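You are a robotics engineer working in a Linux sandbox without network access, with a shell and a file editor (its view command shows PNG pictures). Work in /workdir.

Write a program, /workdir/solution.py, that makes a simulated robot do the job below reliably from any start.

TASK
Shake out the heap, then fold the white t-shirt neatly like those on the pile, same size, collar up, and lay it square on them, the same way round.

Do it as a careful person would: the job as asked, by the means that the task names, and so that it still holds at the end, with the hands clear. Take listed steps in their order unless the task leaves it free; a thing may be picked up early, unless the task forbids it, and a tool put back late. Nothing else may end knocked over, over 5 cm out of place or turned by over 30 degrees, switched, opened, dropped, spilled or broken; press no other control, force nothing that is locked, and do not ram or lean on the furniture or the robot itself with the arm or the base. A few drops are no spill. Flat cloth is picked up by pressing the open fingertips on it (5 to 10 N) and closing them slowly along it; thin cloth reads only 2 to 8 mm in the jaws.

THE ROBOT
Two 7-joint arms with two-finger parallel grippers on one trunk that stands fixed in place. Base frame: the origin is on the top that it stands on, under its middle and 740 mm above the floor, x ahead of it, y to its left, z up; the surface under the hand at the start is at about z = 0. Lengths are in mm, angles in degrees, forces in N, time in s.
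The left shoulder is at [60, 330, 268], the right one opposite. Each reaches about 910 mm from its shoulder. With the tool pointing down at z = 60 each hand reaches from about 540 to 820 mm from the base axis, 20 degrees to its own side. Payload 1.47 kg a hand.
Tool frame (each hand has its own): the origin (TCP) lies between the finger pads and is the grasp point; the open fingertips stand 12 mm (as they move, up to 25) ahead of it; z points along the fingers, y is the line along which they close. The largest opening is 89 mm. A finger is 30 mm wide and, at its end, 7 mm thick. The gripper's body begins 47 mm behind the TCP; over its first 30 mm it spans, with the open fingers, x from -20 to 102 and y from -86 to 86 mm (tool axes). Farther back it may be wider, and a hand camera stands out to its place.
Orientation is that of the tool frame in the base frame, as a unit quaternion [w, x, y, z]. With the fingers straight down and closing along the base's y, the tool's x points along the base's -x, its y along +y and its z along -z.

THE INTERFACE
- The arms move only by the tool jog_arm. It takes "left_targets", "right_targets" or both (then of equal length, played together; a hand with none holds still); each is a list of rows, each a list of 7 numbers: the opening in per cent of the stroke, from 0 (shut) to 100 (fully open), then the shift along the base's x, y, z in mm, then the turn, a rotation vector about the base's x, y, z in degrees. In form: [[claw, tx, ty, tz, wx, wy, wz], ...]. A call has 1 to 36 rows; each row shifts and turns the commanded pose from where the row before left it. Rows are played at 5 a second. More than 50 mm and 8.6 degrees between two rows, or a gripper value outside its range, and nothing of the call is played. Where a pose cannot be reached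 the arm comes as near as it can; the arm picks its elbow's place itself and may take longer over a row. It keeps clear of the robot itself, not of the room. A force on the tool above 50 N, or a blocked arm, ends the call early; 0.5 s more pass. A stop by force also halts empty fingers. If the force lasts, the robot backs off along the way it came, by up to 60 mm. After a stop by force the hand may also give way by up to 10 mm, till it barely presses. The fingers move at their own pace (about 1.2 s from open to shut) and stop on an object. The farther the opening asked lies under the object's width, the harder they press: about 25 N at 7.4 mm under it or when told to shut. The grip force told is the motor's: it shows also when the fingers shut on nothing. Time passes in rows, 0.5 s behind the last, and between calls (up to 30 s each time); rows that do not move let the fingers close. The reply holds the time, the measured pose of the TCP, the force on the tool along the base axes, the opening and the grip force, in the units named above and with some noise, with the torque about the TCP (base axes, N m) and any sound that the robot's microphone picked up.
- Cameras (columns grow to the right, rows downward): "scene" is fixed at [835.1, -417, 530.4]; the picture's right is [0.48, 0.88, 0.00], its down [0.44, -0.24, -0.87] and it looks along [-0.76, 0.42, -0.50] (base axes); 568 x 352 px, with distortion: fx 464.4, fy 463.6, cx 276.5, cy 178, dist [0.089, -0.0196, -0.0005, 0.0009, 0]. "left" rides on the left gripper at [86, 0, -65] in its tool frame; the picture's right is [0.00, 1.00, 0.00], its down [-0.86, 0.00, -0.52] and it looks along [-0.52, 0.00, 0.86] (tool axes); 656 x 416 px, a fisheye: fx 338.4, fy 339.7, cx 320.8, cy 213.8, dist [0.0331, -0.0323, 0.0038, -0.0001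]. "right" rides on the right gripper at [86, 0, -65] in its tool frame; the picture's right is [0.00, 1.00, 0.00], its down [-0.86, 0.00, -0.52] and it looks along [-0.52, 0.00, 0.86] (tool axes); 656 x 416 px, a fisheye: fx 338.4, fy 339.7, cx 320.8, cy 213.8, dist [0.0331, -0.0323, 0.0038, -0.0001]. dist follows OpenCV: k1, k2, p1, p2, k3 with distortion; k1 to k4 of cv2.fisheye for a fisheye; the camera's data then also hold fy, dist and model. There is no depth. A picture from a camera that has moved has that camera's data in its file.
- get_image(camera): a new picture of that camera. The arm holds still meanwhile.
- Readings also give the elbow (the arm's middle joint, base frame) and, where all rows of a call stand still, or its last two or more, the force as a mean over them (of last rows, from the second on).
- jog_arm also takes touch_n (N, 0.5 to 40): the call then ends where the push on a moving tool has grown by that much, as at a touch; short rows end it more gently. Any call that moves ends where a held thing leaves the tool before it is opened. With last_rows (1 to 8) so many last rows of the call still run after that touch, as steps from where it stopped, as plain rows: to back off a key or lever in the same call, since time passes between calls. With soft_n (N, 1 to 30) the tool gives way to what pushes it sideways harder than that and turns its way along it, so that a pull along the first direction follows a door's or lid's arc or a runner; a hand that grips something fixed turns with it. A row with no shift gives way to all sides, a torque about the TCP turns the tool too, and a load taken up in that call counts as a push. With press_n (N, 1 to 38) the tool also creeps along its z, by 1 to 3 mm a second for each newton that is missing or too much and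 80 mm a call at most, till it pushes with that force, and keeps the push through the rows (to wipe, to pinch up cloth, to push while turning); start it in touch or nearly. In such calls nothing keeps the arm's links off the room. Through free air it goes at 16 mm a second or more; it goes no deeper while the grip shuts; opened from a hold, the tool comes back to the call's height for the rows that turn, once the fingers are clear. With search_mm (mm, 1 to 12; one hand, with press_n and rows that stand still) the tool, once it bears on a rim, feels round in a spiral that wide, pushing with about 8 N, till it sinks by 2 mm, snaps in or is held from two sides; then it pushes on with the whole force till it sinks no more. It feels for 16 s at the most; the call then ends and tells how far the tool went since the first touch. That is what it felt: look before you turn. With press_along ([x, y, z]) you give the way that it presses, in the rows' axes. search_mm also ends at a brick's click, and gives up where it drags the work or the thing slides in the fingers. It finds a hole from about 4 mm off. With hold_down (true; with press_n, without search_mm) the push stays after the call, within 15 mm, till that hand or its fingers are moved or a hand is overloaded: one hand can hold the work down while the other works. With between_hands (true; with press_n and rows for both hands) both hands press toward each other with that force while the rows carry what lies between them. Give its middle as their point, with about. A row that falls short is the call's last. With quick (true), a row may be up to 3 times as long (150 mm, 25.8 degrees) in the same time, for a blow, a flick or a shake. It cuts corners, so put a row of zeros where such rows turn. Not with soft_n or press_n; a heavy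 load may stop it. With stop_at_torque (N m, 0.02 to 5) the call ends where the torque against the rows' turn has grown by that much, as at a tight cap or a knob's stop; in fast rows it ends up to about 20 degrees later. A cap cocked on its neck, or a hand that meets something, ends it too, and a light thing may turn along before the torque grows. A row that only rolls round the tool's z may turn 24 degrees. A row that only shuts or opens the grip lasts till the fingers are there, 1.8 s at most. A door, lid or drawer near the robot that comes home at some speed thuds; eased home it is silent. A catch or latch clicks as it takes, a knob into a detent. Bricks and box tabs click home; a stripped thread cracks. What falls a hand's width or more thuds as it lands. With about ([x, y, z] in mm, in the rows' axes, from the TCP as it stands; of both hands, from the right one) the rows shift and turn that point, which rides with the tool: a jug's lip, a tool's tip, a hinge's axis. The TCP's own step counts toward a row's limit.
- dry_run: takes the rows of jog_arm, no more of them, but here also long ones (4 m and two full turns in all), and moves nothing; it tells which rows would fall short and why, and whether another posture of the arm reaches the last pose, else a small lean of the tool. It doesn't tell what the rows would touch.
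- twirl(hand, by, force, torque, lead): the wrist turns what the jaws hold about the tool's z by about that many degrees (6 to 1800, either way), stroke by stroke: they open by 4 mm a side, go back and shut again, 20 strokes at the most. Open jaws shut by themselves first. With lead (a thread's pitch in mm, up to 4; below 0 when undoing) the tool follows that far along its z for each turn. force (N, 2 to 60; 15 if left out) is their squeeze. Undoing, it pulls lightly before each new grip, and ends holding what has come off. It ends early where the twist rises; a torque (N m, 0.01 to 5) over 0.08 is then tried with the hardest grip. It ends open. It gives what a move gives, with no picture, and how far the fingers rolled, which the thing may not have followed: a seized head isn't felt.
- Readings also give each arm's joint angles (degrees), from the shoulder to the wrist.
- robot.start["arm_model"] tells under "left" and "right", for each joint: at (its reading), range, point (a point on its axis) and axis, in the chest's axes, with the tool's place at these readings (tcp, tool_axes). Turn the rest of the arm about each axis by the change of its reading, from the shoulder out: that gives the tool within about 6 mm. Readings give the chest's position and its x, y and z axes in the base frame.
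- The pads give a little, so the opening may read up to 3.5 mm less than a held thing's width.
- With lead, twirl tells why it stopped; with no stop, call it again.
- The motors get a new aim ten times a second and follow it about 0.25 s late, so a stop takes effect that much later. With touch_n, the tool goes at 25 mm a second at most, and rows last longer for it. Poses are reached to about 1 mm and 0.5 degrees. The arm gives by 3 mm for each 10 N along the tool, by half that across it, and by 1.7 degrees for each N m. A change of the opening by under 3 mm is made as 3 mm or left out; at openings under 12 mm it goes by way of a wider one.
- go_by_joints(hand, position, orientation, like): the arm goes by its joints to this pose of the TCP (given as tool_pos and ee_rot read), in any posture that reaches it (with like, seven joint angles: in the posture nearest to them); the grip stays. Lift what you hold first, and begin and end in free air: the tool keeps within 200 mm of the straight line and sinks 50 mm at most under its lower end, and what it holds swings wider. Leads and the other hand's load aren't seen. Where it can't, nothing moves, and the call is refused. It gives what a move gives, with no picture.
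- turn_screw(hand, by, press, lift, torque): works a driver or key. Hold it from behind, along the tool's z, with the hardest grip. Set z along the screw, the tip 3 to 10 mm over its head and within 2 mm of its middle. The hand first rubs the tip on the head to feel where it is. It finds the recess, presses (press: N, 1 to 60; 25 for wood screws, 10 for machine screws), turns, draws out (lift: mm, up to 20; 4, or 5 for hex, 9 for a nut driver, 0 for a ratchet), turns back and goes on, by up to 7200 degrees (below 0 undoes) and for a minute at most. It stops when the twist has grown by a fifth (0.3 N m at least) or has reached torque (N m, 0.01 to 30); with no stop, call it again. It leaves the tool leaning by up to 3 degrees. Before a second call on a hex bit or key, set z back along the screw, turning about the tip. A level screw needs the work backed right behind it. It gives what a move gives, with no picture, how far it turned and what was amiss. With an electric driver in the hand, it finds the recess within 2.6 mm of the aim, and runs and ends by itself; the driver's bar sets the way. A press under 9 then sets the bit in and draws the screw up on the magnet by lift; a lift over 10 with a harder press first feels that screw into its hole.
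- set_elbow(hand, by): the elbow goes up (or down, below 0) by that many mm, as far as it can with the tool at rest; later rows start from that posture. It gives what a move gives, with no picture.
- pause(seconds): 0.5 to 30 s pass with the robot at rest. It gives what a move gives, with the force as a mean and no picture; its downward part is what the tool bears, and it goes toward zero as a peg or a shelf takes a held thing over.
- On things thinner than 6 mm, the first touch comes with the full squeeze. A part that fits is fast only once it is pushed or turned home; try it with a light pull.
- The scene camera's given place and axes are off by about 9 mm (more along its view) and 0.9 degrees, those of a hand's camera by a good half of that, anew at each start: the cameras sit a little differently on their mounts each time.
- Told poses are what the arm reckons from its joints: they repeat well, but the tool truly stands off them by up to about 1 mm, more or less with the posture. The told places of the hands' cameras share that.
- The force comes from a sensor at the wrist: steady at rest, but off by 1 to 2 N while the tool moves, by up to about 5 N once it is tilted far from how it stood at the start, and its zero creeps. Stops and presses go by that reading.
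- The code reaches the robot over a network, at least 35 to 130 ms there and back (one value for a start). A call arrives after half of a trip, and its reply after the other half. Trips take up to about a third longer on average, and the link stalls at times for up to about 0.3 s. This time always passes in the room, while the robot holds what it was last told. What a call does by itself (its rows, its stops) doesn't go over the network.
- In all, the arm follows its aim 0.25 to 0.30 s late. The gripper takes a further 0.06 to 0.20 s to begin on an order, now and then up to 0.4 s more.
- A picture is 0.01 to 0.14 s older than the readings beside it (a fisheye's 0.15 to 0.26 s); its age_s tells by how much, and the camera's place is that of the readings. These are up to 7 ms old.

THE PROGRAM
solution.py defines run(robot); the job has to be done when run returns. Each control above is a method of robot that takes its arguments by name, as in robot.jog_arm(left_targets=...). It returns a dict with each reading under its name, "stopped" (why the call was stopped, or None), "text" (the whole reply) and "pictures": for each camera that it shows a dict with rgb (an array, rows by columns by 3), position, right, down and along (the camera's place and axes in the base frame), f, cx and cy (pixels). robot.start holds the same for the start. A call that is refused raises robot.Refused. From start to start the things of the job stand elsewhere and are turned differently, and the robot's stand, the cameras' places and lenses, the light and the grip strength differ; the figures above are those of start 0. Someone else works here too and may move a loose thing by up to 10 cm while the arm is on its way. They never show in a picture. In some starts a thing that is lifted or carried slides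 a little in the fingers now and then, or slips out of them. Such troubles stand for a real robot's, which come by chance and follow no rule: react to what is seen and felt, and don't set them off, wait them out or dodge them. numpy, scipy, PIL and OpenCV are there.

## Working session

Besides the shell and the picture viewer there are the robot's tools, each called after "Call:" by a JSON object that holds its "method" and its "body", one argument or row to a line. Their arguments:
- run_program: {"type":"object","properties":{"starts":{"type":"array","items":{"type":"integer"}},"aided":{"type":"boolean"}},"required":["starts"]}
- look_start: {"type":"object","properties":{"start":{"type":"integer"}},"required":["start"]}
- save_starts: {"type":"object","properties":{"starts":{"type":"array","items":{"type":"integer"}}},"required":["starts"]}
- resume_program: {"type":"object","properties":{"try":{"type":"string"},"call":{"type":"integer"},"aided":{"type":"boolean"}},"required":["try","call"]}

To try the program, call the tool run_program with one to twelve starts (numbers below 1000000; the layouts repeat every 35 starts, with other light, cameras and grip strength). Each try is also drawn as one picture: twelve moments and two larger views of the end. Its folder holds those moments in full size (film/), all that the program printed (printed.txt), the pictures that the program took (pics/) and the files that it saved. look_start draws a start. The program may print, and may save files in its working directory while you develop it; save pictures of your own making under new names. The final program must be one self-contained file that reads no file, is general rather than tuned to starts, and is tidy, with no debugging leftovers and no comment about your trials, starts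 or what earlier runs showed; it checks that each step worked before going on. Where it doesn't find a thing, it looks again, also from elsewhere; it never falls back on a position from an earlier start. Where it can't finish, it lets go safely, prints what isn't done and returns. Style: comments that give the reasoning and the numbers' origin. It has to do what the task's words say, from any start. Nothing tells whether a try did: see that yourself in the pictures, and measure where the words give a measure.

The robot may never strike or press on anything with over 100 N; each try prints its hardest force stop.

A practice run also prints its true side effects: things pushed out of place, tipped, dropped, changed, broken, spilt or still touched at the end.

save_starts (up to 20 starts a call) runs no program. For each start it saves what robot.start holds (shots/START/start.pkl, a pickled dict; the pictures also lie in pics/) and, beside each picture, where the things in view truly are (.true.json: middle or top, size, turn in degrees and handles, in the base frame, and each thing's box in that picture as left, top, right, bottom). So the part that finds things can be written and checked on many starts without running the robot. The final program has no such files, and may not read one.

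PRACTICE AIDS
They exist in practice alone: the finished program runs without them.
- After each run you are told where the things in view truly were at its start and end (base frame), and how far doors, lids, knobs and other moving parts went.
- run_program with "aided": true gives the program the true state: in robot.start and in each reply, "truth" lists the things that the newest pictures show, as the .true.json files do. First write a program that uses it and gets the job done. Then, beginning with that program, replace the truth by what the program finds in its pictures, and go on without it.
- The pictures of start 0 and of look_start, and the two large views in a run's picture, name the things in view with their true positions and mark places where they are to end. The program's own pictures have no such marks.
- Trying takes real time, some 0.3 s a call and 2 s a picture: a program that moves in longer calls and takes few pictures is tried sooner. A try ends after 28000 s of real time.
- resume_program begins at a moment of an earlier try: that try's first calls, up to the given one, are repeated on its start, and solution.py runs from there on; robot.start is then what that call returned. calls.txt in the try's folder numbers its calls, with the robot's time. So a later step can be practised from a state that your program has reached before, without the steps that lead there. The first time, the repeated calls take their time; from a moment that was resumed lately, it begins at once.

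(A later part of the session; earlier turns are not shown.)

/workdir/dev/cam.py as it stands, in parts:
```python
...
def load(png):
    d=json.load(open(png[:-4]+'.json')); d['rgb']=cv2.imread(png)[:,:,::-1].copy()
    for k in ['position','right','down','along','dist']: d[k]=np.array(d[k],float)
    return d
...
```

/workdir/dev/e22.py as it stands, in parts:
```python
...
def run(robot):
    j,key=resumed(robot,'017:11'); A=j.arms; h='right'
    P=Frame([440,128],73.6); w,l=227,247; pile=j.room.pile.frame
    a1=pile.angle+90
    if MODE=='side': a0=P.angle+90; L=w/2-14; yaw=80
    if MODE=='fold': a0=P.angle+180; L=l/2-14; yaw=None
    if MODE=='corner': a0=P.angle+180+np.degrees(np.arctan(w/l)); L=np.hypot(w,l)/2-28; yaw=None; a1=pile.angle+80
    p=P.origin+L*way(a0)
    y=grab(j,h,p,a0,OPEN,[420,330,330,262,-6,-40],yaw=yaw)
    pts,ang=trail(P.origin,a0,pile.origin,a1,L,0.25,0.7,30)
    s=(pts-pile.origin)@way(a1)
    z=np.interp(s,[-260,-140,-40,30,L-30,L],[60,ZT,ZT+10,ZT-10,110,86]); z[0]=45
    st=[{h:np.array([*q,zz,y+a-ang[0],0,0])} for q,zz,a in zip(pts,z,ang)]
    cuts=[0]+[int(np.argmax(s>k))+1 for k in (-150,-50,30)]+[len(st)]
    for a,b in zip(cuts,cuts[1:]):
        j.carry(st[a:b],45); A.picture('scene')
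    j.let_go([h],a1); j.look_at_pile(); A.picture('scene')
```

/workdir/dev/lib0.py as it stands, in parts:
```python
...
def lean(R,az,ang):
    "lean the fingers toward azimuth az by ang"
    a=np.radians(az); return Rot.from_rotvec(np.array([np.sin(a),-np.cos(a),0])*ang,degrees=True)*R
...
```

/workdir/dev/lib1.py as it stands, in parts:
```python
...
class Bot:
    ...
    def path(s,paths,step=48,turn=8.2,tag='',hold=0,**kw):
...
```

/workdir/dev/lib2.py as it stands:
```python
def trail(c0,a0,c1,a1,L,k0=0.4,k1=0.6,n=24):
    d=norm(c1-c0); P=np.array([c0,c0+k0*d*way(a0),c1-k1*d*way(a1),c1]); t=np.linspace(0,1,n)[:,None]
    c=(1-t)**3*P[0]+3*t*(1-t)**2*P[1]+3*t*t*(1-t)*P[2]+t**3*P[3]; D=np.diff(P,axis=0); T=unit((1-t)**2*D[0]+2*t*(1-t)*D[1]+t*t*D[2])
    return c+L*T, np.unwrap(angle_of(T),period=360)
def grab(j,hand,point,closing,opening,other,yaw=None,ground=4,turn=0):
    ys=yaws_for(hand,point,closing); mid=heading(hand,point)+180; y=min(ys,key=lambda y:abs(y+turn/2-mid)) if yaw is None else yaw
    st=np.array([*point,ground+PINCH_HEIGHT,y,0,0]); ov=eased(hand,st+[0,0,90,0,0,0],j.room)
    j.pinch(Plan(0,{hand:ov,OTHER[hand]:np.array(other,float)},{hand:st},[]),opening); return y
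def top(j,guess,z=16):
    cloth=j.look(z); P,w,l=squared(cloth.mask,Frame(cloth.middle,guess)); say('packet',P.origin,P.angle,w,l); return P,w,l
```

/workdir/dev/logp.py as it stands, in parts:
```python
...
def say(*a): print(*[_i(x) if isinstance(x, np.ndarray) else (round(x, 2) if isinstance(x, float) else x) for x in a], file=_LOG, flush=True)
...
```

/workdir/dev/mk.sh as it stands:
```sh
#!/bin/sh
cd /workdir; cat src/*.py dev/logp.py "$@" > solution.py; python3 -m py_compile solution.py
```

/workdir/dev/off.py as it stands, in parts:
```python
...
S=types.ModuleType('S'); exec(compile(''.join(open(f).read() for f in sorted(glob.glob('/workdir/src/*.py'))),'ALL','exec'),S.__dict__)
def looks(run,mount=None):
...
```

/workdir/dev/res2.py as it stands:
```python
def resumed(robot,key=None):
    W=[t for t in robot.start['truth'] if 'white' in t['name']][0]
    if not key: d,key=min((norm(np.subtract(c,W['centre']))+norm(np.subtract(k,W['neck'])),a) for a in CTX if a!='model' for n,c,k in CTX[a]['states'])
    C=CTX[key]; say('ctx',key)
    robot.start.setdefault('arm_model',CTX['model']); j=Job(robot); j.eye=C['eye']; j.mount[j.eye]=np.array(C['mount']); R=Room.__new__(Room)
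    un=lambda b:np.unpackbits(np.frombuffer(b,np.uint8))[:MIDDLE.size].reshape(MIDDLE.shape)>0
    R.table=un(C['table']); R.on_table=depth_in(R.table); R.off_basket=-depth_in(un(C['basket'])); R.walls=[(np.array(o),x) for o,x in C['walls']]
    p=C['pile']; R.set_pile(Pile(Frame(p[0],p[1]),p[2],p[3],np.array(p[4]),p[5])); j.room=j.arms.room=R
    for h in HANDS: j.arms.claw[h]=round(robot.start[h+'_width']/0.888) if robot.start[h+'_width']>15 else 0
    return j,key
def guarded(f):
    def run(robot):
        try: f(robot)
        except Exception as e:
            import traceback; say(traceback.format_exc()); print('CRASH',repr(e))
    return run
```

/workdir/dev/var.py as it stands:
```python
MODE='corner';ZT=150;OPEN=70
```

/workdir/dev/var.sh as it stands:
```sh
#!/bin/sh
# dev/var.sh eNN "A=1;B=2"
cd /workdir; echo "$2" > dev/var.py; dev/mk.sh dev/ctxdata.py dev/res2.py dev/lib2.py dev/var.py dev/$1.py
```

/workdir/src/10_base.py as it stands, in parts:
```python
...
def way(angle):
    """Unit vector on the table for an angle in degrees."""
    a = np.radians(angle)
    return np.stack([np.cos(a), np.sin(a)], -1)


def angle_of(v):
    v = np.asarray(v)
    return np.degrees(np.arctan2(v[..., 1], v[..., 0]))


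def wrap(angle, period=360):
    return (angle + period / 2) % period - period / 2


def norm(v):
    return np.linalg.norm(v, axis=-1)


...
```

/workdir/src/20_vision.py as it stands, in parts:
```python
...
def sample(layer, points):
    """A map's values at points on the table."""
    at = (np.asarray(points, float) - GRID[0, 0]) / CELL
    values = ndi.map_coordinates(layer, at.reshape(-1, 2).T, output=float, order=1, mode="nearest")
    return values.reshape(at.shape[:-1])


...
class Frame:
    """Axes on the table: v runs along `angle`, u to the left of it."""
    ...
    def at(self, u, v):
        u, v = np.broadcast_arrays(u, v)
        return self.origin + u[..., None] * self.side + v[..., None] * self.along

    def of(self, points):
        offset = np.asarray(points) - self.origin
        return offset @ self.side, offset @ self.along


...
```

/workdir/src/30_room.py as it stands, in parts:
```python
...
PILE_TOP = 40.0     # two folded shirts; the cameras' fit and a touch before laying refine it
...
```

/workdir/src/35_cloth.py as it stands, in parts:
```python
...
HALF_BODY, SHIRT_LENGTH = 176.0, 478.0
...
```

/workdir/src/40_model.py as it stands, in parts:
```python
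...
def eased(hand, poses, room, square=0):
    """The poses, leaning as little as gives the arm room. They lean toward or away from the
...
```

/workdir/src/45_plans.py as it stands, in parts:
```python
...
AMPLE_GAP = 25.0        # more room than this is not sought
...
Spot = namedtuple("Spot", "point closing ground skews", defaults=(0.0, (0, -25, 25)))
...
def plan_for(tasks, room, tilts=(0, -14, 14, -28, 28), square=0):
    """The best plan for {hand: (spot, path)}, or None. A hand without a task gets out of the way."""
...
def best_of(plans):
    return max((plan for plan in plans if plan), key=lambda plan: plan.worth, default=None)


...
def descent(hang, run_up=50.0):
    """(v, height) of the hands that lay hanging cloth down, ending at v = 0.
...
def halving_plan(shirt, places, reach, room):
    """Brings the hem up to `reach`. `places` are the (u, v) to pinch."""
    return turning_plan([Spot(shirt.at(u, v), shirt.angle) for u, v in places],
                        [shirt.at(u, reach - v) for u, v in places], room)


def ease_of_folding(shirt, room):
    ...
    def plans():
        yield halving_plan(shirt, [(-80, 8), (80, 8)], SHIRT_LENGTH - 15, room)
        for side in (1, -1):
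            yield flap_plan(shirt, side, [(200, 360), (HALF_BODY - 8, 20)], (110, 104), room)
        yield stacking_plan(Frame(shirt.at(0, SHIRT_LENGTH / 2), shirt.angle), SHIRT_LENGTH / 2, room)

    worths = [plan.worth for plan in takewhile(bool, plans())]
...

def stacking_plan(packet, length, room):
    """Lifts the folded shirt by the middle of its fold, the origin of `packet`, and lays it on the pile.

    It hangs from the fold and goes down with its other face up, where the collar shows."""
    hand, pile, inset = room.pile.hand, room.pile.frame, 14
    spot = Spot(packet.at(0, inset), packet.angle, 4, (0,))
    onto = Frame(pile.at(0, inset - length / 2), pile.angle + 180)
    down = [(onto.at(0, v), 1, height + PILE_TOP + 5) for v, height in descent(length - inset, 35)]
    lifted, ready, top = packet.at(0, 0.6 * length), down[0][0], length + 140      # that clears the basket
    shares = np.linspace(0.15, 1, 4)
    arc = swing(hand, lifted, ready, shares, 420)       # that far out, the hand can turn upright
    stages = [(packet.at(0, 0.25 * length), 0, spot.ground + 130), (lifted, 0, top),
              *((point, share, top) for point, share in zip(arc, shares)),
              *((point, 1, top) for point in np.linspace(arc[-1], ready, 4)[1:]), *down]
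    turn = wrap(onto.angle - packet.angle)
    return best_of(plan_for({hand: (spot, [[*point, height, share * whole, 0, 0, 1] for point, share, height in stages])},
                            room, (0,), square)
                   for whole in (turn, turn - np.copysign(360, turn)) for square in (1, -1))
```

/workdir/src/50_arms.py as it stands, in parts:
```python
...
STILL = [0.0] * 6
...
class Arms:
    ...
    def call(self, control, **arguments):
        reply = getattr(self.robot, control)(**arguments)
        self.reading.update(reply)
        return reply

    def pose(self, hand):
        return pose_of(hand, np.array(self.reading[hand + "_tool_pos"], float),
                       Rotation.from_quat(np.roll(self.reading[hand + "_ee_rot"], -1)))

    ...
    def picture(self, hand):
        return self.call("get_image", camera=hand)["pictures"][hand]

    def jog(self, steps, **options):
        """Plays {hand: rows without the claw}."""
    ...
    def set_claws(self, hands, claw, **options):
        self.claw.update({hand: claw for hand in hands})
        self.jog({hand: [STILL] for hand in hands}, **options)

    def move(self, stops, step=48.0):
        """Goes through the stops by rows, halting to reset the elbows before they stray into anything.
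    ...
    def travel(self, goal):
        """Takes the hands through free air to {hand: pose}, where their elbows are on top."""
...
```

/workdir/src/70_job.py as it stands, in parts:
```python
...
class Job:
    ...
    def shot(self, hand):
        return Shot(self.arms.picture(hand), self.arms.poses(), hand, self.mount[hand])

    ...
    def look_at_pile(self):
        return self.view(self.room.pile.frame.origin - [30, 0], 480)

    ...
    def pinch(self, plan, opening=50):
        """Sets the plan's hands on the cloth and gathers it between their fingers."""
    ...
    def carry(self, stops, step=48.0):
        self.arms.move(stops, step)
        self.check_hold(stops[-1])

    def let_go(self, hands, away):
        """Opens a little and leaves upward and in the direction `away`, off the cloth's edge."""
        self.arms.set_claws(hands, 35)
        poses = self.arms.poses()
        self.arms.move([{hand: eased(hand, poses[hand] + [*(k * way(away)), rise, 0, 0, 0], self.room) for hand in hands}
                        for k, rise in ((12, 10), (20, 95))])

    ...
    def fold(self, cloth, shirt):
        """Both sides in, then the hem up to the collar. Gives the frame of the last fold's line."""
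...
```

```bash
cd /workdir && python3 dev/pics.py - left,right,scene 260; cp out/a.png out/b3.png; cat > dev/stackim.py <<'E'
import sys,cv2,numpy as np
I=[cv2.imread(f'/workdir/out/b{k}.png') for k in sys.argv[1]]; W=max(i.shape[1] for i in I)
cv2.imwrite('/workdir/out/a.png',np.vstack([np.pad(i,((0,0),(0,W-i.shape[1]),(0,0))) for i in I]))
E
python3 dev/stackim.py 123
```

```text
{'white': ([398.0, -440.0, 51.0], None, 72.0), 'black': ([404.0, -422.0, 10.0], 92.0, None), 'grey': ([406.0, -427.0, 31.0], 95.0, None), 'washing basket': ([26.0, -602.0, 45.0], 2.0, None)}
```

View /workdir/out/a.png

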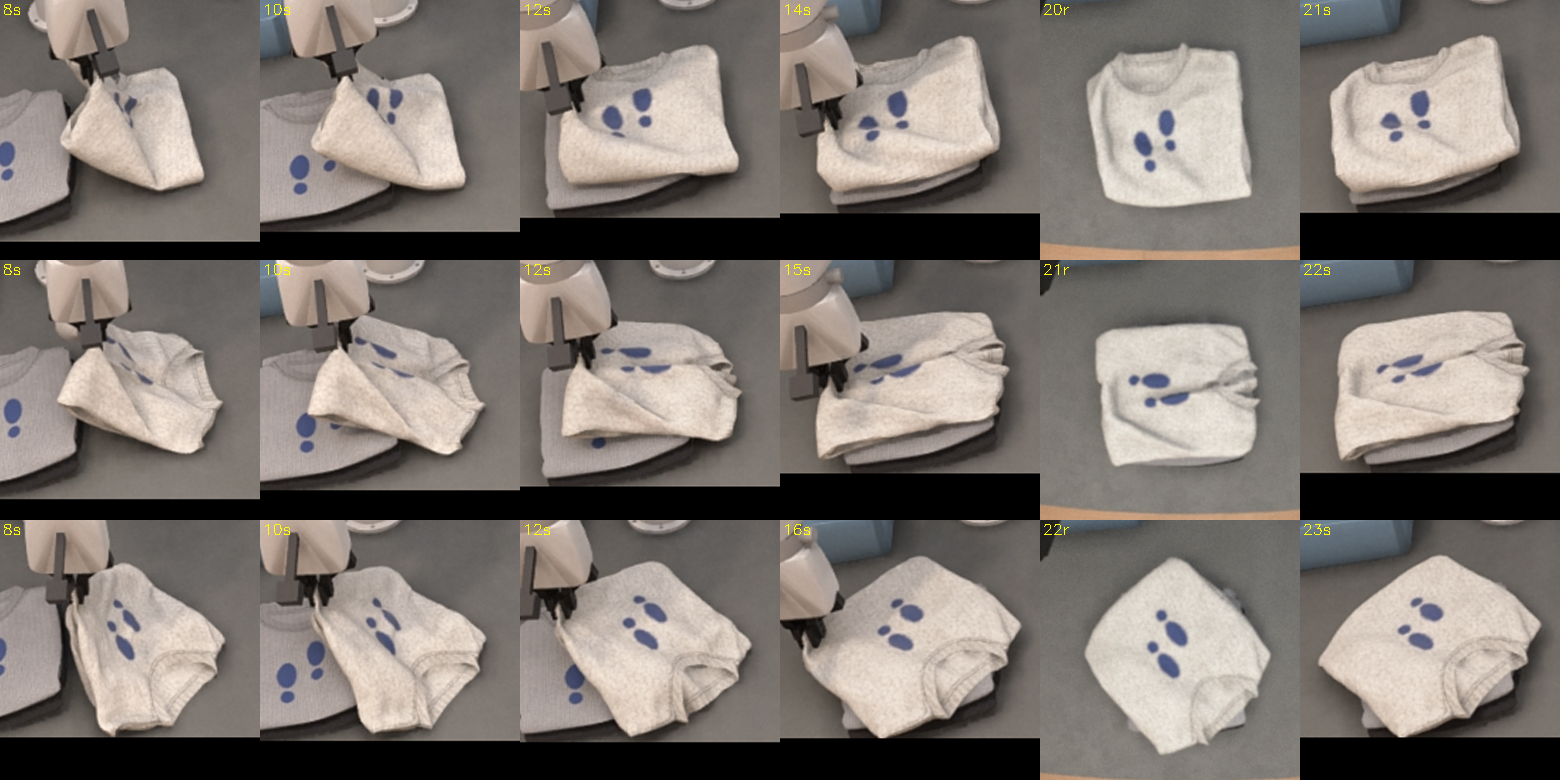

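```bash
cd /workdir
python3 - <<'E'
import re
p='src/45_plans.py'; s=open(p).read()
i=s.index('def stacking_plan')
s=s[:i]+'''CORNER_INSET = 20.0     # of a pinch at the folded shirt's corner, from both edges
TRAIL = 205.0           # from a towed corner to the point that does not slide sideways
GATHERED = 14.0


def towing_tracks(begin, end, corner, room):
    """Ways to tow the folded shirt from one frame to another by a corner (u, v), the gentlest first.

    It follows like a trailer, whose axle is led along a Bezier curve here. Gives for each
    way its cost, the corner's points and the shirt's turn so far."""
    lead = angle_of(corner[::-1])
    ahead = way([begin.angle + lead, end.angle + lead])
    axles = np.array([begin.at(*corner), end.at(*corner) - GATHERED * ahead[1]]) - TRAIL * ahead
    t = np.linspace(0, 1, 81)[:, None]
    found = []
    for first, last in product((40, 80, 140, 220, 320), repeat=2):
        knots = np.array([axles[0], axles[0] + first * ahead[0], axles[1] - last * ahead[1], axles[1]])
        curve = np.hstack([(1 - t) ** 3, 3 * t * (1 - t) ** 2, 3 * t * t * (1 - t), t ** 3]) @ knots
        angles = np.unwrap(angle_of(np.hstack([(1 - t) ** 2, 2 * t * (1 - t), t * t]) @ np.diff(knots, axis=0)), period=360)
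        points = curve + TRAIL * way(angles)
        steps = np.diff(points, axis=0)
        askew = np.abs(wrap(angle_of(steps) - angles[1:]))
        run = np.append(0, np.cumsum(norm(steps)))
        corners = (points - norm(corner) * way(angles))[:, None] + (norm(corner) + 28) * way(angles[:, None] + [0, 90, 180, 270])
        spare = min(sample(room.off_tall, corners).min(), sample(room.on_table, corners).min() + 50, AMPLE_GAP)
        if spare > min(0, sample(room.off_tall, corners[-1]).min() - 5) and askew.max() < 72:
            even = np.linspace(0, run[-1], 3 + int(run[-1] / 80))
            found.append((norm(steps) @ (askew / 45) ** 2 / 50 - 0.4 * spare,
                          np.column_stack([np.interp(even, run, k) for k in points.T]), np.interp(even, run, angles) - angles[0]))
    return sorted(found, key=lambda track: track[0])


def stacking_plan(packet, width, length, room):
    """Tows the folded shirt onto the pile by a corner of its fold.

    Lifted clear by one hand it would crumple. Towed by a corner it stays taut, and its two
    leading edges slope up to the hand, so they slide over the pile's edge."""
    plans = []
    for side in (1, -1):
        corner = np.array([side * (width / 2 - CORNER_INSET), CORNER_INSET - length / 2])
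        spot = Spot(packet.at(*corner), packet.angle + angle_of(corner[::-1]), 4, (0, -20, 20, -40, 40))
        for cost, points, turns in towing_tracks(packet, room.pile.frame, corner, room)[:3]:
            left = np.cumsum(norm(np.diff(points[::-1], axis=0)))[::-1]
            heights = np.minimum(np.interp(sample(room.off_pile, points[1:]), [40, 160], [155, 80]),
                                 np.interp([*left[1:], 0], [0, 30, 110, 180], [86, 110, 140, 160]))
            plan = plan_for({room.pile.hand: (spot, [[*point, height, turn, 0, 0, 0] for point, height, turn
                                                     in zip(points[1:], heights, turns[1:])])}, room, (0,))
            if plan:
                plans.append(plan._replace(worth=plan.worth - cost))
                break
    return best_of(plans)
'''
s=s.replace('''        yield halving_plan(shirt, [(-80, 8), (80, 8)], SHIRT_LENGTH - 15, room)
''','''        yield stacking_plan(Frame(shirt.at(0, 98), shirt.angle + 180), 220, 245, room)
        yield halving_plan(shirt, [(-88, 448), (88, 448)], SHIRT_LENGTH - 25, room)
''').replace('''        yield stacking_plan(Frame(shirt.at(0, SHIRT_LENGTH / 2), shirt.angle), SHIRT_LENGTH / 2, room)
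''','')
open(p,'w').write(s)
E
cat > dev/e23.py <<'E'
@guarded
def run(robot):
    j,key=resumed(robot,'017:11'); A=j.arms; h='right'
    P=Frame([440,128],73.6); w,l=227,247; pile=j.room.pile.frame
    plan=stacking_plan(P,w,l,j.room); say(np.array([s[h] for s in plan.stops]))
    j.pinch(plan,70); A.picture('scene')
    for k in range(0,len(plan.stops),2):
        j.carry(plan.stops[k:k+2],45); A.picture('scene')
    j.let_go([h],pile.angle+139); j.look_at_pile()
E
dev/var.sh e23 "A=1"
```

```text
(no output)
```

Call:
{"method": "resume_program", "body": {
  "try": "024_start11",
  "call": 148,
  "aided": true
}}

```text
start 11: the program ran to its end; ended at 314 s after 25 calls; force stops 0; side effects: none; picture: runs/028_start11/film.png
truly, at the start (base frame, mm): white t-shirt middle [386.0, -70.0, 36.0], its own corners (two of the hem, then the upper outer ends) [[399.0, -139.0, 2.0], [369.0, -94.0, 2.0], [384.0, 38.0, 1.0], [463.0, -97.0, 11.0]], the middle of its top edge [393.0, -32.0, 40.0], 16% lying open; folded grey t-shirt middle [406.0, -427.0, 31.0], turned 95.0 degrees; folded black t-shirt middle [404.0, -422.0, 10.0], turned 92.0 degrees
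truly, at the end (base frame, mm): white t-shirt middle [401.0, -452.0, 54.0], its own corners (two of the hem, then the upper outer ends) [[355.0, -515.0, 48.0], [297.0, -445.0, 49.0], [314.0, -389.0, 49.0], [391.0, -499.0, 53.0]], the middle of its top edge [296.0, -505.0, 19.0], 29% lying open
```

```bash
cd /workdir && python3 dev/pics.py - left,right,scene 300; cat > dev/tow.py <<'E'
import sys; sys.path.insert(0,'/workdir/dev')
from off import *
run=sorted(glob.glob('/workdir/runs/*'))[-1] if len(sys.argv)<2 else glob.glob(f'/workdir/runs/{sys.argv[1]}*')[0]
for l in pickle.load(open(run+'/looks.pkl','rb')):
    W=l['truth']['white']; c=np.array(W['centre'][:2]); p=l['poses']['right']
    print(l['n'],p.round().astype(int).tolist(),'c',c,'v %.0f'%(S.angle_of(np.array(W['neck'][:2])-c)%360),'lead %.0f'%(S.angle_of(p[:2]-c)%360),'L %.0f'%S.norm(p[:2]-c),W['top_z'])
G=l['truth']['grey']; F=S.Frame(G['centre'][:2],G['yaw']+90); print(G['centre'],G['yaw'],'uv',np.round(F.of(np.array(W['corners']+[W['neck'],W['centre']])[:,:2])).tolist())
E
python3 dev/tow.py; sed -n 2,3p runs/028_start11/log.txt
```

```text
{'white': ([401.0, -452.0, 54.0], None, 83.0), 'black': ([408.0, -432.0, 10.0], 97.0, None), 'grey': ([427.0, -455.0, 31.0], 110.0, None), 'washing basket': ([26.0, -602.0, 45.0], 2.0, None)}
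6 [324, 58, 32, 121, 0, 1] c [421. 109.] v 76 lead 208 L 110 38.0
8 [304, -84, 75, 145, 0, -1] c [366.   1.] v 102 lead 234 L 105 79.0
10 [280, -216, 115, 157, 0, 0] c [ 322. -139.] v 113 lead 242 L 88 119.0
12 [272, -354, 155, 167, -12, 1] c [ 280. -286.] v 135 lead 264 L 68 158.0
16 [318, -481, 154, 184, 0, 0] c [ 292. -401.] v 167 lead 288 L 84 158.0
18 [444, -521, 125, 214, 1, 0] c [ 360. -456.] v 192 lead 322 L 106 129.0
20 [507, -497, 86, 232, 0, 0] c [ 401. -452.] v 207 lead 337 L 115 90.0
25 [378, -420, 480, 180, 25, 0] c [ 401. -452.] v 207 lead 125 L 40 83.0
[427.0, -455.0, 31.0] 110.0 uv [[78.0, -124.0, -110.0, 107.0, 2.0, -12.0], [-95.0, -75.0, 146.0, 120.0, 140.0, 23.0]]
[319,-14,80,136,0,0,307,-82,80,145,0,0,293,-149,80,152,0,0,280,-216,116,157,0,0,272,-285,155,161,-12,-2,272,-354,155,167,-12,1,285,-421,155,174,-6,2,318,-481,155,183,0,0,375,-518,148,197,0,0,444,-521,124,214,0,0,507,-497,86,232,0,0]
  pinch 17.3 ('r', [321, 55, 46, 122, 0, 0])
```

View /workdir/out/a.png

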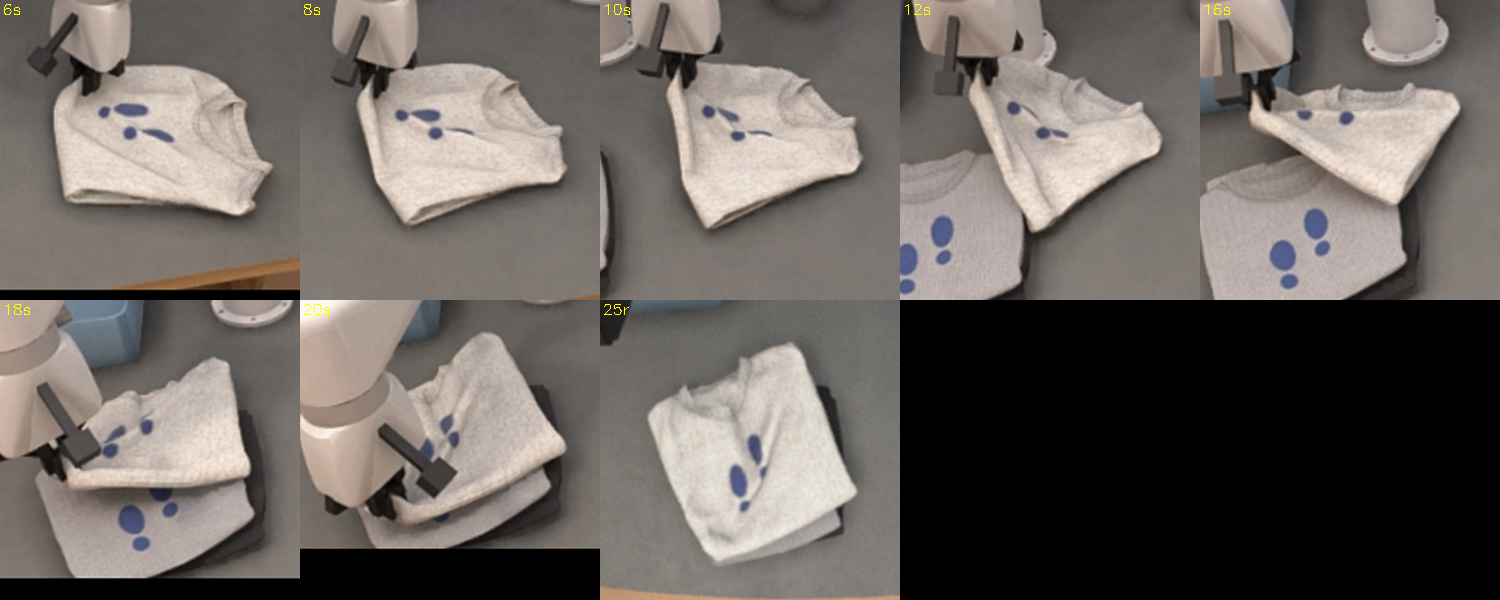

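```bash
cd /workdir && python3 - <<'E'
import pickle
for l in pickle.load(open('runs/028_start11/looks.pkl','rb')):
    T=l['truth']; print(l['n'],l['poses']['right'].round()[:3],T['white']['centre'],[(T[k]['centre'],T[k]['yaw'],T[k]['tilt']) for k in ('grey','black') if k in T])
E
grep "^[0-9]* \[" runs/028_start11/log.txt | cut -c1-200 | sed 's/L\[.*e[0-9]* R/R/' | sed -n 4,16p; python3 dev/tow.py 025;  python3 dev/tow.py 027
```

```text
6 [324.  58.  32.] [421.0, 109.0, 12.0] []
8 [304. -84.  75.] [366.0, 1.0, 18.0] [([406.0, -427.0, 31.0], 95.0, 0), ([404.0, -422.0, 10.0], 92.0, 0)]
10 [ 280. -216.  115.] [322.0, -139.0, 27.0] [([406.0, -427.0, 31.0], 95.0, 0), ([404.0, -422.0, 10.0], 92.0, 0)]
12 [ 272. -354.  155.] [280.0, -286.0, 41.0] [([406.0, -427.0, 31.0], 95.0, 0), ([404.0, -422.0, 10.0], 92.0, 0)]
16 [ 318. -481.  154.] [292.0, -401.0, 50.0] [([415.0, -449.0, 31.0], 104.0, 0), ([405.0, -429.0, 10.0], 95.0, 0)]
18 [ 444. -521.  125.] [360.0, -456.0, 57.0] [([427.0, -455.0, 31.0], 110.0, 0), ([408.0, -432.0, 10.0], 97.0, 0)]
20 [ 507. -497.   86.] [401.0, -452.0, 54.0] [([427.0, -455.0, 31.0], 110.0, 0), ([408.0, -432.0, 10.0], 97.0, 0)]
25 [ 378. -420.  480.] [401.0, -452.0, 54.0] [([427.0, -455.0, 31.0], 110.0, 0), ([408.0, -432.0, 10.0], 97.0, 0)]
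4 [18] t=295 pinch<_run_code R[322,56,28,121,0,1] w62.4 F[0,0,4] e5 
5 [32] t=297 pinch R[324,58,32,121,0,1] w8.1 F[2,1,7] e5 
7 [49] t=299 carry R[304,-84,75,145,0,-1] w7.5 F[0,0,0] e2 
9 [63] t=300 carry R[280,-216,115,157,0,0] w7.5 F[0,0,0] e28 
11 [77] t=302 carry R[272,-354,155,167,-12,1] w7.5 F[0,0,-1] e111 
13 [86] t=302 carry R[278,-387,154,170,-9,2] w7.5 F[0,0,0] e129 
14 [99] t=304 go_by_joints<reset_elbows R[278,-387,154,170,-9,1] w7.5 F[0,0,0] e1 
15 [110] t=305 carry R[318,-481,154,184,0,0] w7.5 F[0,0,0] e35 
17 [126] t=307 carry R[444,-521,125,214,1,0] w7.5 F[0,0,0] e1 
19 [139] t=308 carry R[507,-497,86,232,0,0] w7.5 F[-1,0,0] e16 
21 [146] t=309 let_go R[507,-496,86,232,0,0] w31.5 F[0,0,0] e16 
22 [151] t=310 let_go R[522,-508,181,232,0,0] w31.5 F[0,0,0] e9 
23 [153] t=313 go_by_joints<travel R[378,-420,480,180,25,0] w31.5 F[0,0,0] e4 
8 [392, -276, 159, 193, 0, 0] c [ 395. -233.] v 199 lead 267 L 43 163.0
10 [406, -371, 179, 193, 0, 0] c [ 406. -322.] v 197 lead 270 L 49 182.0
12 [414, -479, 121, 192, 0, 0] c [ 411. -388.] v 193 lead 272 L 91 125.0
14 [415, -520, 87, 190, 0, 0] c [ 411. -422.] v 192 lead 273 L 98 92.0
20 [378, -420, 480, 180, 25, 0] c [ 412. -421.] v 192 lead 178 L 34 90.0
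21 [378, -420, 480, 180, 25, 0] c [ 412. -421.] v 192 lead 178 L 34 90.0
[406.0, -428.0, 31.0] 95.0 uv [[98.0, -120.0, -110.0, 122.0, 10.0, -6.0], [-95.0, -111.0, 112.0, 88.0, 123.0, -7.0]]
8 [420, -290, 145, 170, 0, 0] c [ 426. -224.] v 36 lead 264 L 67 147.0
10 [409, -388, 158, 172, 0, 0] c [ 412. -308.] v 40 lead 268 L 80 160.0
12 [403, -451, 140, 173, 0, 0] c [ 407. -348.] v 37 lead 268 L 103 141.0
16 [394, -559, 86, 174, 0, 0] c [ 398. -440.] v 42 lead 268 L 119 88.0
22 [378, -419, 480, 180, 25, 0] c [ 398. -440.] v 42 lead 134 L 29 72.0
23 [378, -419, 480, 180, 25, 0] c [ 398. -440.] v 42 lead 134 L 29 72.0
[406.0, -427.0, 31.0] 95.0 uv [[44.0, -143.0, 3.0, 152.0, -71.0, 12.0], [-147.0, -6.0, 160.0, 30.0, -101.0, 9.0]]
```

```bash
cd /workdir
cat > dev/e24.py <<'E'
@guarded
def run(robot):
    j,key=resumed(robot,'017:11'); A=j.arms; h='right'
    P=Frame([440,128],73.6); w,l=227,247; pile=j.room.pile.frame
    c=np.array([w/2-INS,INS-l/2]); lead=angle_of(c[::-1]); p=P.at(*c); turn=pile.angle-P.angle
    y=grab(j,h,p,P.angle+lead,OPEN,[420,330,330,262,-6,-40],yaw=122)
    onto=Frame(pile.at(*c)-18*way(pile.angle+lead),pile.angle+lead); hang=285
    down=[[*onto.at(0,v),z+PILE_TOP+10,y+turn,0,0] for v,z in descent(hang,10)]; zt=down[0][2]
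    back=-way(P.angle+lead)
    groups=[[[*(p+10*back),110,y,0,0],[*(p+70*back),220,y,0,0]],[[*(p+170*back),zt,y,0,0]],[[380,-150,zt,y+turn*.7,0,0],down[0]],down[1:3],down[3:4],down[4:]]
    for g in groups:
        j.carry([{h:eased(h,np.array(q,float),j.room)} for q in g],35); A.picture('scene')
    j.let_go([h],onto.angle); j.look_at_pile()
E
dev/var.sh e24 "INS=20;OPEN=70"
```

```text
(no output)
```

Call:
{"method": "resume_program", "body": {
  "try": "024_start11",
  "call": 148,
  "aided": true
}}

```text
start 11: the program ran to its end; ended at 324 s after 26 calls; force stops 0; side effects: none; picture: runs/029_start11/film.png
truly, at the start (base frame, mm): white t-shirt middle [386.0, -70.0, 36.0], its own corners (two of the hem, then the upper outer ends) [[399.0, -139.0, 2.0], [369.0, -94.0, 2.0], [384.0, 38.0, 1.0], [463.0, -97.0, 11.0]], the middle of its top edge [393.0, -32.0, 40.0], 16% lying open; folded grey t-shirt middle [406.0, -427.0, 31.0], turned 95.0 degrees; folded black t-shirt middle [404.0, -422.0, 10.0], turned 92.0 degrees
truly, at the end (base frame, mm): white t-shirt middle [413.0, -394.0, 51.0], its own corners (two of the hem, then the upper outer ends) [[380.0, -423.0, 57.0], [347.0, -309.0, 12.0], [288.0, -274.0, 10.0], [402.0, -386.0, 56.0]], the middle of its top edge [325.0, -383.0, 49.0], 31% lying open; folded grey t-shirt middle [406.0, -427.0, 31.0], turned 95.0 degrees
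```

```bash
cd /workdir && python3 dev/pics.py - left,right,scene 228; cp out/a.png out/b1.png; python3 dev/tow.py; sed -i "s/a0=P.angle+90; L=w\/2-14/a0=P.angle+90; L=w\/2-INS/; s/j.let_go(\[h\],a1); j.look_at_pile(); A/j.let_go([h],a1); j.look_at_pile(); A/" dev/e22.py; dev/var.sh e22 "MODE='side';ZT=160;OPEN=50;INS=9"
```

```text
{'white': ([413.0, -394.0, 51.0], None, 90.0), 'grey': ([406.0, -427.0, 31.0], 95.0, None), 'black': ([404.0, -422.0, 10.0], 92.0, None)}
8 [378, 89, 216, 122, 0, -1] c [411.  92.] v 99 lead 186 L 33 219.0
10 [466, 144, 393, 122, 8, 9] c [483. 141.] v 136 lead 170 L 18 397.0
12 [271, -314, 395, 233, -12, -1] c [ 261. -312.] v 247 lead 351 L 10 398.0
16 [404, -415, 209, 233, -1, 0] c [ 372. -367.] v 182 lead 303 L 58 213.0
18 [468, -467, 115, 233, 0, 0] c [ 391. -380.] v 172 lead 312 L 116 119.0
20 [504, -494, 81, 232, 0, 0] c [ 413. -395.] v 174 lead 313 L 135 88.0
26 [378, -420, 480, 180, 25, 0] c [ 413. -394.] v 173 lead 216 L 43 90.0
[406.0, -427.0, 31.0] 95.0 uv [[82.0, -167.0, -163.0, 55.0, -51.0, -32.0], [-118.0, -64.0, 104.0, 103.0, 77.0, -10.0]]
```

Call:
{"method": "resume_program", "body": {
  "try": "024_start11",
  "call": 148,
  "aided": true
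}}

```text
start 11: the program ran to its end; ended at 318 s after 21 calls; force stops 0; side effects: none; picture: runs/030_start11/film.png
truly, at the start (base frame, mm): white t-shirt middle [386.0, -70.0, 36.0], its own corners (two of the hem, then the upper outer ends) [[399.0, -139.0, 2.0], [369.0, -94.0, 2.0], [384.0, 38.0, 1.0], [463.0, -97.0, 11.0]], the middle of its top edge [393.0, -32.0, 40.0], 16% lying open; folded grey t-shirt middle [406.0, -427.0, 31.0], turned 95.0 degrees; folded black t-shirt middle [404.0, -422.0, 10.0], turned 92.0 degrees
truly, at the end (base frame, mm): white t-shirt middle [414.0, -371.0, 41.0], its own corners (two of the hem, then the upper outer ends) [[320.0, -337.0, 49.0], [386.0, -215.0, 11.0], [422.0, -211.0, 20.0], [367.0, -424.0, 63.0]], the middle of its top edge [301.0, -420.0, 43.0], 36% lying open; folded grey t-shirt middle [406.0, -427.0, 31.0], turned 95.0 degrees
```

```bash
cd /workdir && python3 dev/pics.py - left,right,scene 260; cp out/a.png out/b2.png; python3 dev/tow.py; python3 dev/stackim.py 12
```

```text
{'white': ([414.0, -371.0, 41.0], None, 75.0), 'grey': ([406.0, -427.0, 31.0], 95.0, None), 'black': ([404.0, -422.0, 10.0], 92.0, None), 'washing basket': ([26.0, -602.0, 45.0], 2.0, None)}
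8 [393, -280, 154, 193, 0, 0] c [ 397. -185.] v 205 lead 268 L 95 147.0
10 [406, -375, 169, 193, 0, 0] c [ 405. -277.] v 208 lead 271 L 98 161.0
12 [413, -485, 118, 191, 0, 0] c [ 410. -342.] v 206 lead 271 L 143 110.0
14 [417, -524, 86, 190, 0, 0] c [ 414. -372.] v 203 lead 271 L 152 78.0
20 [378, -420, 480, 180, 25, 0] c [ 414. -371.] v 203 lead 234 L 60 75.0
21 [378, -420, 480, 180, 25, 0] c [ 414. -371.] v 203 lead 234 L 60 75.0
[406.0, -427.0, 31.0] 95.0 uv [[-111.0, -248.0, 96.0, 104.0, -16.0, -55.0], [-150.0, -39.0, 96.0, -37.0, 104.0, -13.0]]
```

View /workdir/out/a.png

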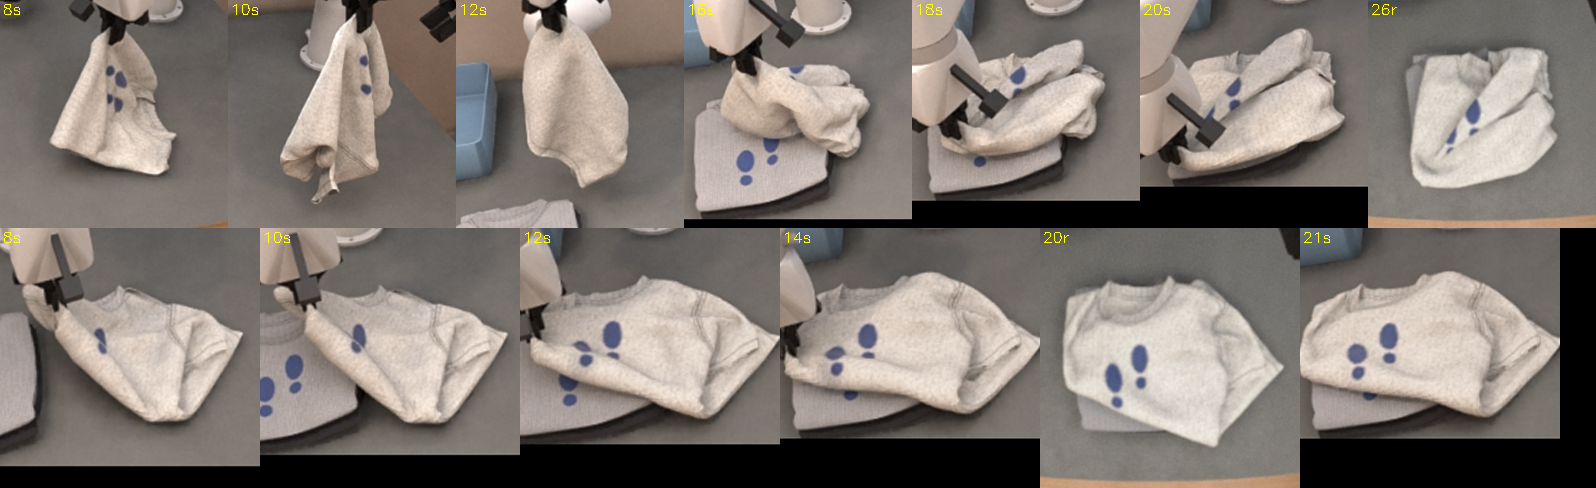

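```bash
cd /workdir
grep "pinch<" runs/030_start11/log.txt | tail -1 | sed 's/L\[.*e[0-9]* R/R/';  grep "pinch<" runs/025_start11/log.txt | tail -1 | sed 's/L\[.*e[0-9]* R/R/'
cat > dev/e25.py <<'E'
@guarded
def run(robot):
    global TRAIL
    j,key=resumed(robot,'017:11'); A=j.arms; h='right'; TRAIL=165
    P=Frame([440,128],73.6); w,l=227,247; pile=j.room.pile.frame
    c=np.array([w/2-20,20-l/2]); goal=Frame(pile.at(-330,0),pile.angle)
    cost,points,turns=towing_tracks(P,goal,c,j.room)[0]
    z=np.full(len(points),65.); z[-1]=40
    plan=plan_for({h:(Spot(P.at(*c),P.angle+angle_of(c[::-1]),4,(0,-20,20)),[[*p,zz,t,0,0,0] for p,zz,t in zip(points[1:],z[1:],turns[1:])])},j.room,(0,))
    say(cost,np.array([s[h] for s in plan.stops]),goal.origin)
    j.pinch(plan,70)
    for k in range(0,len(plan.stops),2):
        j.carry(plan.stops[k:k+2],45); A.picture('scene')
    j.let_go([h],pile.angle+139); top(j,185)
E
dev/var.sh e25 "A=1"
```

```text
6 [40] t=300 pinch<grab R[342,159,33,80,0,0] w3.9 F[1,-1,7] e5 
6 [193] t=300 pinch<grab R[347,158,33,80,0,1] w5.7 F[1,1,7] e2 
```

Call:
{"method": "resume_program", "body": {
  "try": "024_start11",
  "call": 148,
  "aided": true
}}

```text
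start 11: the program ran to its end; ended at 311 s after 18 calls; force stops 0; side effects: none; picture: runs/031_start11/film.png
truly, at the start (base frame, mm): white t-shirt middle [386.0, -70.0, 36.0], its own corners (two of the hem, then the upper outer ends) [[399.0, -139.0, 2.0], [369.0, -94.0, 2.0], [384.0, 38.0, 1.0], [463.0, -97.0, 11.0]], the middle of its top edge [393.0, -32.0, 40.0], 16% lying open; folded grey t-shirt middle [406.0, -427.0, 31.0], turned 95.0 degrees; folded black t-shirt middle [404.0, -422.0, 10.0], turned 92.0 degrees
truly, at the end (base frame, mm): white t-shirt middle [405.0, -87.0, 12.0], its own corners (two of the hem, then the upper outer ends) [[338.0, -134.0, 7.0], [319.0, -37.0, 10.0], [358.0, 4.0, 8.0], [375.0, -128.0, 13.0]], the middle of its top edge [270.0, -86.0, 2.0], 31% lying open
```

```bash
cd /workdir && python3 dev/pics.py - left,right,scene 300; python3 dev/tow.py; grep -v "^[0-9]* [t[]" runs/031_start11/log.txt; tail -1 runs/031_start11/calls.txt
```

```text
{'white': ([405.0, -87.0, 12.0], None, 40.0), 'black': ([404.0, -422.0, 10.0], 92.0, None), 'grey': ([406.0, -427.0, 31.0], 95.0, None)}
7 [252, -56, 60, 137, 0, 0] c [335.  18.] v 91 lead 222 L 111 63.0
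9 [299, -166, 65, 170, 0, 0] c [327. -60.] v 123 lead 255 L 110 68.0
11 [422, -187, 65, 212, 0, 0] c [377. -89.] v 160 lead 295 L 107 69.0
13 [484, -167, 40, 232, 0, 0] c [405. -87.] v 180 lead 314 L 112 43.0
18 [300, 0, 629, 180, 29, 5] c [405. -87.] v 180 lead 140 L 136 40.0
[406.0, -427.0, 31.0] 95.0 uv [[-431.0, -462.0, -244.0, -239.0, -352.0, -339.0], [-147.0, 70.0, 90.0, -125.0, 106.0, -29.0]]
ctx 017:11
2.2 [281,5,65,128,0,0,255,-53,65,137,0,0,259,-117,65,151,0,0,298,-166,65,170,0,0,358,-189,65,191,0,0,422,-187,65,212,0,0,483,-167,40,232,0,0] [384,-91]
  pinch 22.71 ('r', [321, 55, 46, 122, 0, 0])
packet [397,-86] 175.48 225.0 250.0
166 310.6 s get_image
```

View /workdir/out/a.png

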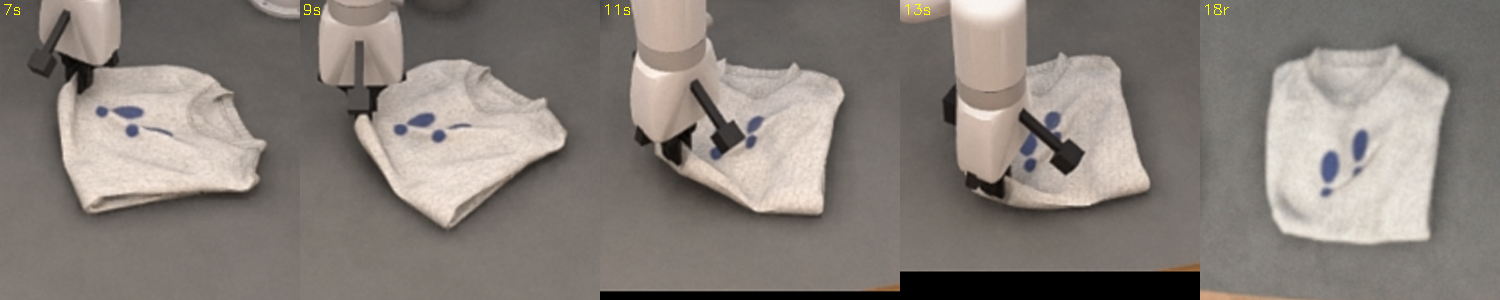

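```bash
cd /workdir
cat > dev/e26.py <<'E'
@guarded
def run(robot):
    j,key=resumed(robot,'017:11'); A=j.arms; h='right'
    P=Frame([397,-86],175.5); w,l=225,250; pile=j.room.pile.frame; a0=P.angle+90; a1=pile.angle+90
    edge=w/2-3; half=OPEN*.444; c,s_=np.cos(np.radians(TILT)),np.sin(np.radians(TILT))
    u=edge-INNER+half*c+15*s_; p=P.at(u,VOFF); y=P.angle; lean=lambda a:-TILT*way(a)
    st=np.array([*p,50+half*s_*.5,y,*lean(a0)]); A.travel({h:eased(h,st+[0,0,85,0,0,0],j.room),'left':np.array([420,330,330,262,-6,-40.])})
    A.set_claws([h],OPEN); A.move([{h:st}]); press=dict(press_n=7,press_along=[0,0,-1]); A.jog({h:[STILL]*8},**press)
    if SHIFT:
        n=8; d=-SHIFT*half*c/n*way(a0)
        A.call('jog_arm',right_targets=[[max(0,OPEN*(1-(k+1)/n)),*d,0,0,0,0] for k in range(n)]+[[0]*7]*2,**press); A.claw[h]=0
    else: A.set_claws([h],0,**press)
    j.shot('left'); A.picture('scene')
    q=A.pose(h); end=pile.at(u-SHIFT*half*c-(1-SHIFT)*GATH,VOFF); d=norm(end-q[:2])
    path=[(d-25,60),(330,110),(250,160),(140,170),(70,145),(25,110),(0,86)]
    st=[{h:np.array([*(end+(q[:2]-end)*r/d),z,y+(a1-a0)*(1-r/d),*lean(a1)])} for r,z in path]
    for g in (st[:4],st[4:]): j.carry(g,45); A.picture('scene')
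    A.set_claws([h],30); q=A.pose(h); A.move([{h:q+[*(k*way(a1)),z,0,0,0]} for k,z in ((8,4),(45,6),(50,90))],20); j.look_at_pile(); A.picture('scene')
E
dev/var.sh e26 "TILT=0;OPEN=70;INNER=42;SHIFT=0;VOFF=0;GATH=8"
```

```text
(no output)
```

Call:
{"method": "resume_program", "body": {
  "try": "031_start11",
  "call": 166,
  "aided": true
}}

```text
start 11: the program ran to its end; ended at 341 s after 19 calls; force stops 0; side effects: none; picture: runs/032_start11/film.png
truly, at the start (base frame, mm): white t-shirt middle [386.0, -70.0, 36.0], its own corners (two of the hem, then the upper outer ends) [[399.0, -139.0, 2.0], [369.0, -94.0, 2.0], [384.0, 38.0, 1.0], [463.0, -97.0, 11.0]], the middle of its top edge [393.0, -32.0, 40.0], 16% lying open; folded grey t-shirt middle [406.0, -427.0, 31.0], turned 95.0 degrees; folded black t-shirt middle [404.0, -422.0, 10.0], turned 92.0 degrees
truly, at the end (base frame, mm): white t-shirt middle [409.0, -416.0, 55.0], its own corners (two of the hem, then the upper outer ends) [[355.0, -485.0, 53.0], [318.0, -367.0, 48.0], [346.0, -318.0, 49.0], [389.0, -462.0, 52.0]], the middle of its top edge [286.0, -459.0, 41.0], 31% lying open; folded grey t-shirt middle [406.0, -427.0, 31.0], turned 95.0 degrees
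```

```bash
cd /workdir && cat > dev/post.sh <<'E'
#!/bin/sh
cd /workdir; python3 dev/pics.py - left,right,scene ${2:-260} >/dev/null; cp out/a.png out/b$1.png; python3 dev/tow.py | tail -2; grep -o "R\[.*" $(ls -d runs/* | tail -1)/log.txt | grep " w[0-9]\.[0-9]" | sed -n '1p;$p'
E
chmod +x dev/post.sh; dev/post.sh 1; dev/var.sh e26 "TILT=20;OPEN=70;INNER=42;SHIFT=0;VOFF=0;GATH=8"
```

```text
19 [379, -420, 480, 180, 25, 0] c [ 409. -416.] v 199 lead 187 L 31 80.0
[406.0, -427.0, 31.0] 95.0 uv [[85.0, -130.0, -99.0, 114.0, 21.0, -11.0], [-96.0, -103.0, 120.0, 89.0, 122.0, -4.0]]
R[391,-183,33,176,0,0] w6.3 F[0,1,7] e1 
R[416,-510,87,184,0,0] w5.1 F[0,1,0] e3 
```

Call:
{"method": "resume_program", "body": {
  "try": "031_start11",
  "call": 166,
  "aided": true
}}

```text
start 11: the program ran to its end; ended at 336 s after 19 calls; force stops 0; side effects: none; picture: runs/033_start11/film.png
truly, at the start (base frame, mm): white t-shirt middle [386.0, -70.0, 36.0], its own corners (two of the hem, then the upper outer ends) [[399.0, -139.0, 2.0], [369.0, -94.0, 2.0], [384.0, 38.0, 1.0], [463.0, -97.0, 11.0]], the middle of its top edge [393.0, -32.0, 40.0], 16% lying open; folded grey t-shirt middle [406.0, -427.0, 31.0], turned 95.0 degrees; folded black t-shirt middle [404.0, -422.0, 10.0], turned 92.0 degrees
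truly, at the end (base frame, mm): white t-shirt middle [410.0, -409.0, 54.0], its own corners (two of the hem, then the upper outer ends) [[357.0, -474.0, 50.0], [318.0, -368.0, 51.0], [348.0, -322.0, 47.0], [391.0, -459.0, 53.0]], the middle of its top edge [284.0, -440.0, 42.0], 30% lying open; folded grey t-shirt middle [406.0, -427.0, 31.0], turned 95.0 degrees
```

```bash
cd /workdir && dev/post.sh 2; dev/var.sh e26 "TILT=20;OPEN=55;INNER=32;SHIFT=1;VOFF=0;GATH=8"
```

```text
19 [378, -419, 480, 180, 25, 0] c [ 410. -409.] v 194 lead 198 L 33 82.0
[406.0, -427.0, 31.0] 95.0 uv [[81.0, -138.0, -120.0, 112.0, 2.0, -18.0], [-95.0, -104.0, 116.0, 83.0, 123.0, -6.0]]
R[391,-186,30,176,2,20] w7.2 F[0,2,7] e2 
R[415,-514,86,184,-1,20] w6.3 F[0,1,0] e24 
```

Call:
{"method": "resume_program", "body": {
  "try": "031_start11",
  "call": 166,
  "aided": true
}}

```text
start 11: the program ran to its end; ended at 337 s after 19 calls; force stops 0; side effects: none; picture: runs/034_start11/film.png
truly, at the start (base frame, mm): white t-shirt middle [386.0, -70.0, 36.0], its own corners (two of the hem, then the upper outer ends) [[399.0, -139.0, 2.0], [369.0, -94.0, 2.0], [384.0, 38.0, 1.0], [463.0, -97.0, 11.0]], the middle of its top edge [393.0, -32.0, 40.0], 16% lying open; folded grey t-shirt middle [406.0, -427.0, 31.0], turned 95.0 degrees; folded black t-shirt middle [404.0, -422.0, 10.0], turned 92.0 degrees
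truly, at the end (base frame, mm): white t-shirt middle [410.0, -400.0, 53.0], its own corners (two of the hem, then the upper outer ends) [[358.0, -469.0, 49.0], [319.0, -366.0, 52.0], [347.0, -318.0, 43.0], [392.0, -454.0, 53.0]], the middle of its top edge [284.0, -431.0, 42.0], 30% lying open; folded grey t-shirt middle [406.0, -427.0, 31.0], turned 95.0 degrees
```

```bash
cd /workdir && dev/post.sh 3; python3 dev/stackim.py 123
```

```text
19 [378, -419, 480, 180, 25, 0] c [ 410. -400.] v 194 lead 211 L 37 82.0
[406.0, -427.0, 31.0] 95.0 uv [[68.0, -147.0, -125.0, 104.0, -7.0, -27.0], [-96.0, -102.0, 117.0, 82.0, 122.0, -6.0]]
R[392,-168,31,175,2,20] w7.5 F[1,-2,8] e1 
R[414,-502,86,185,-2,20] w7.2 F[0,1,0] e21 
```

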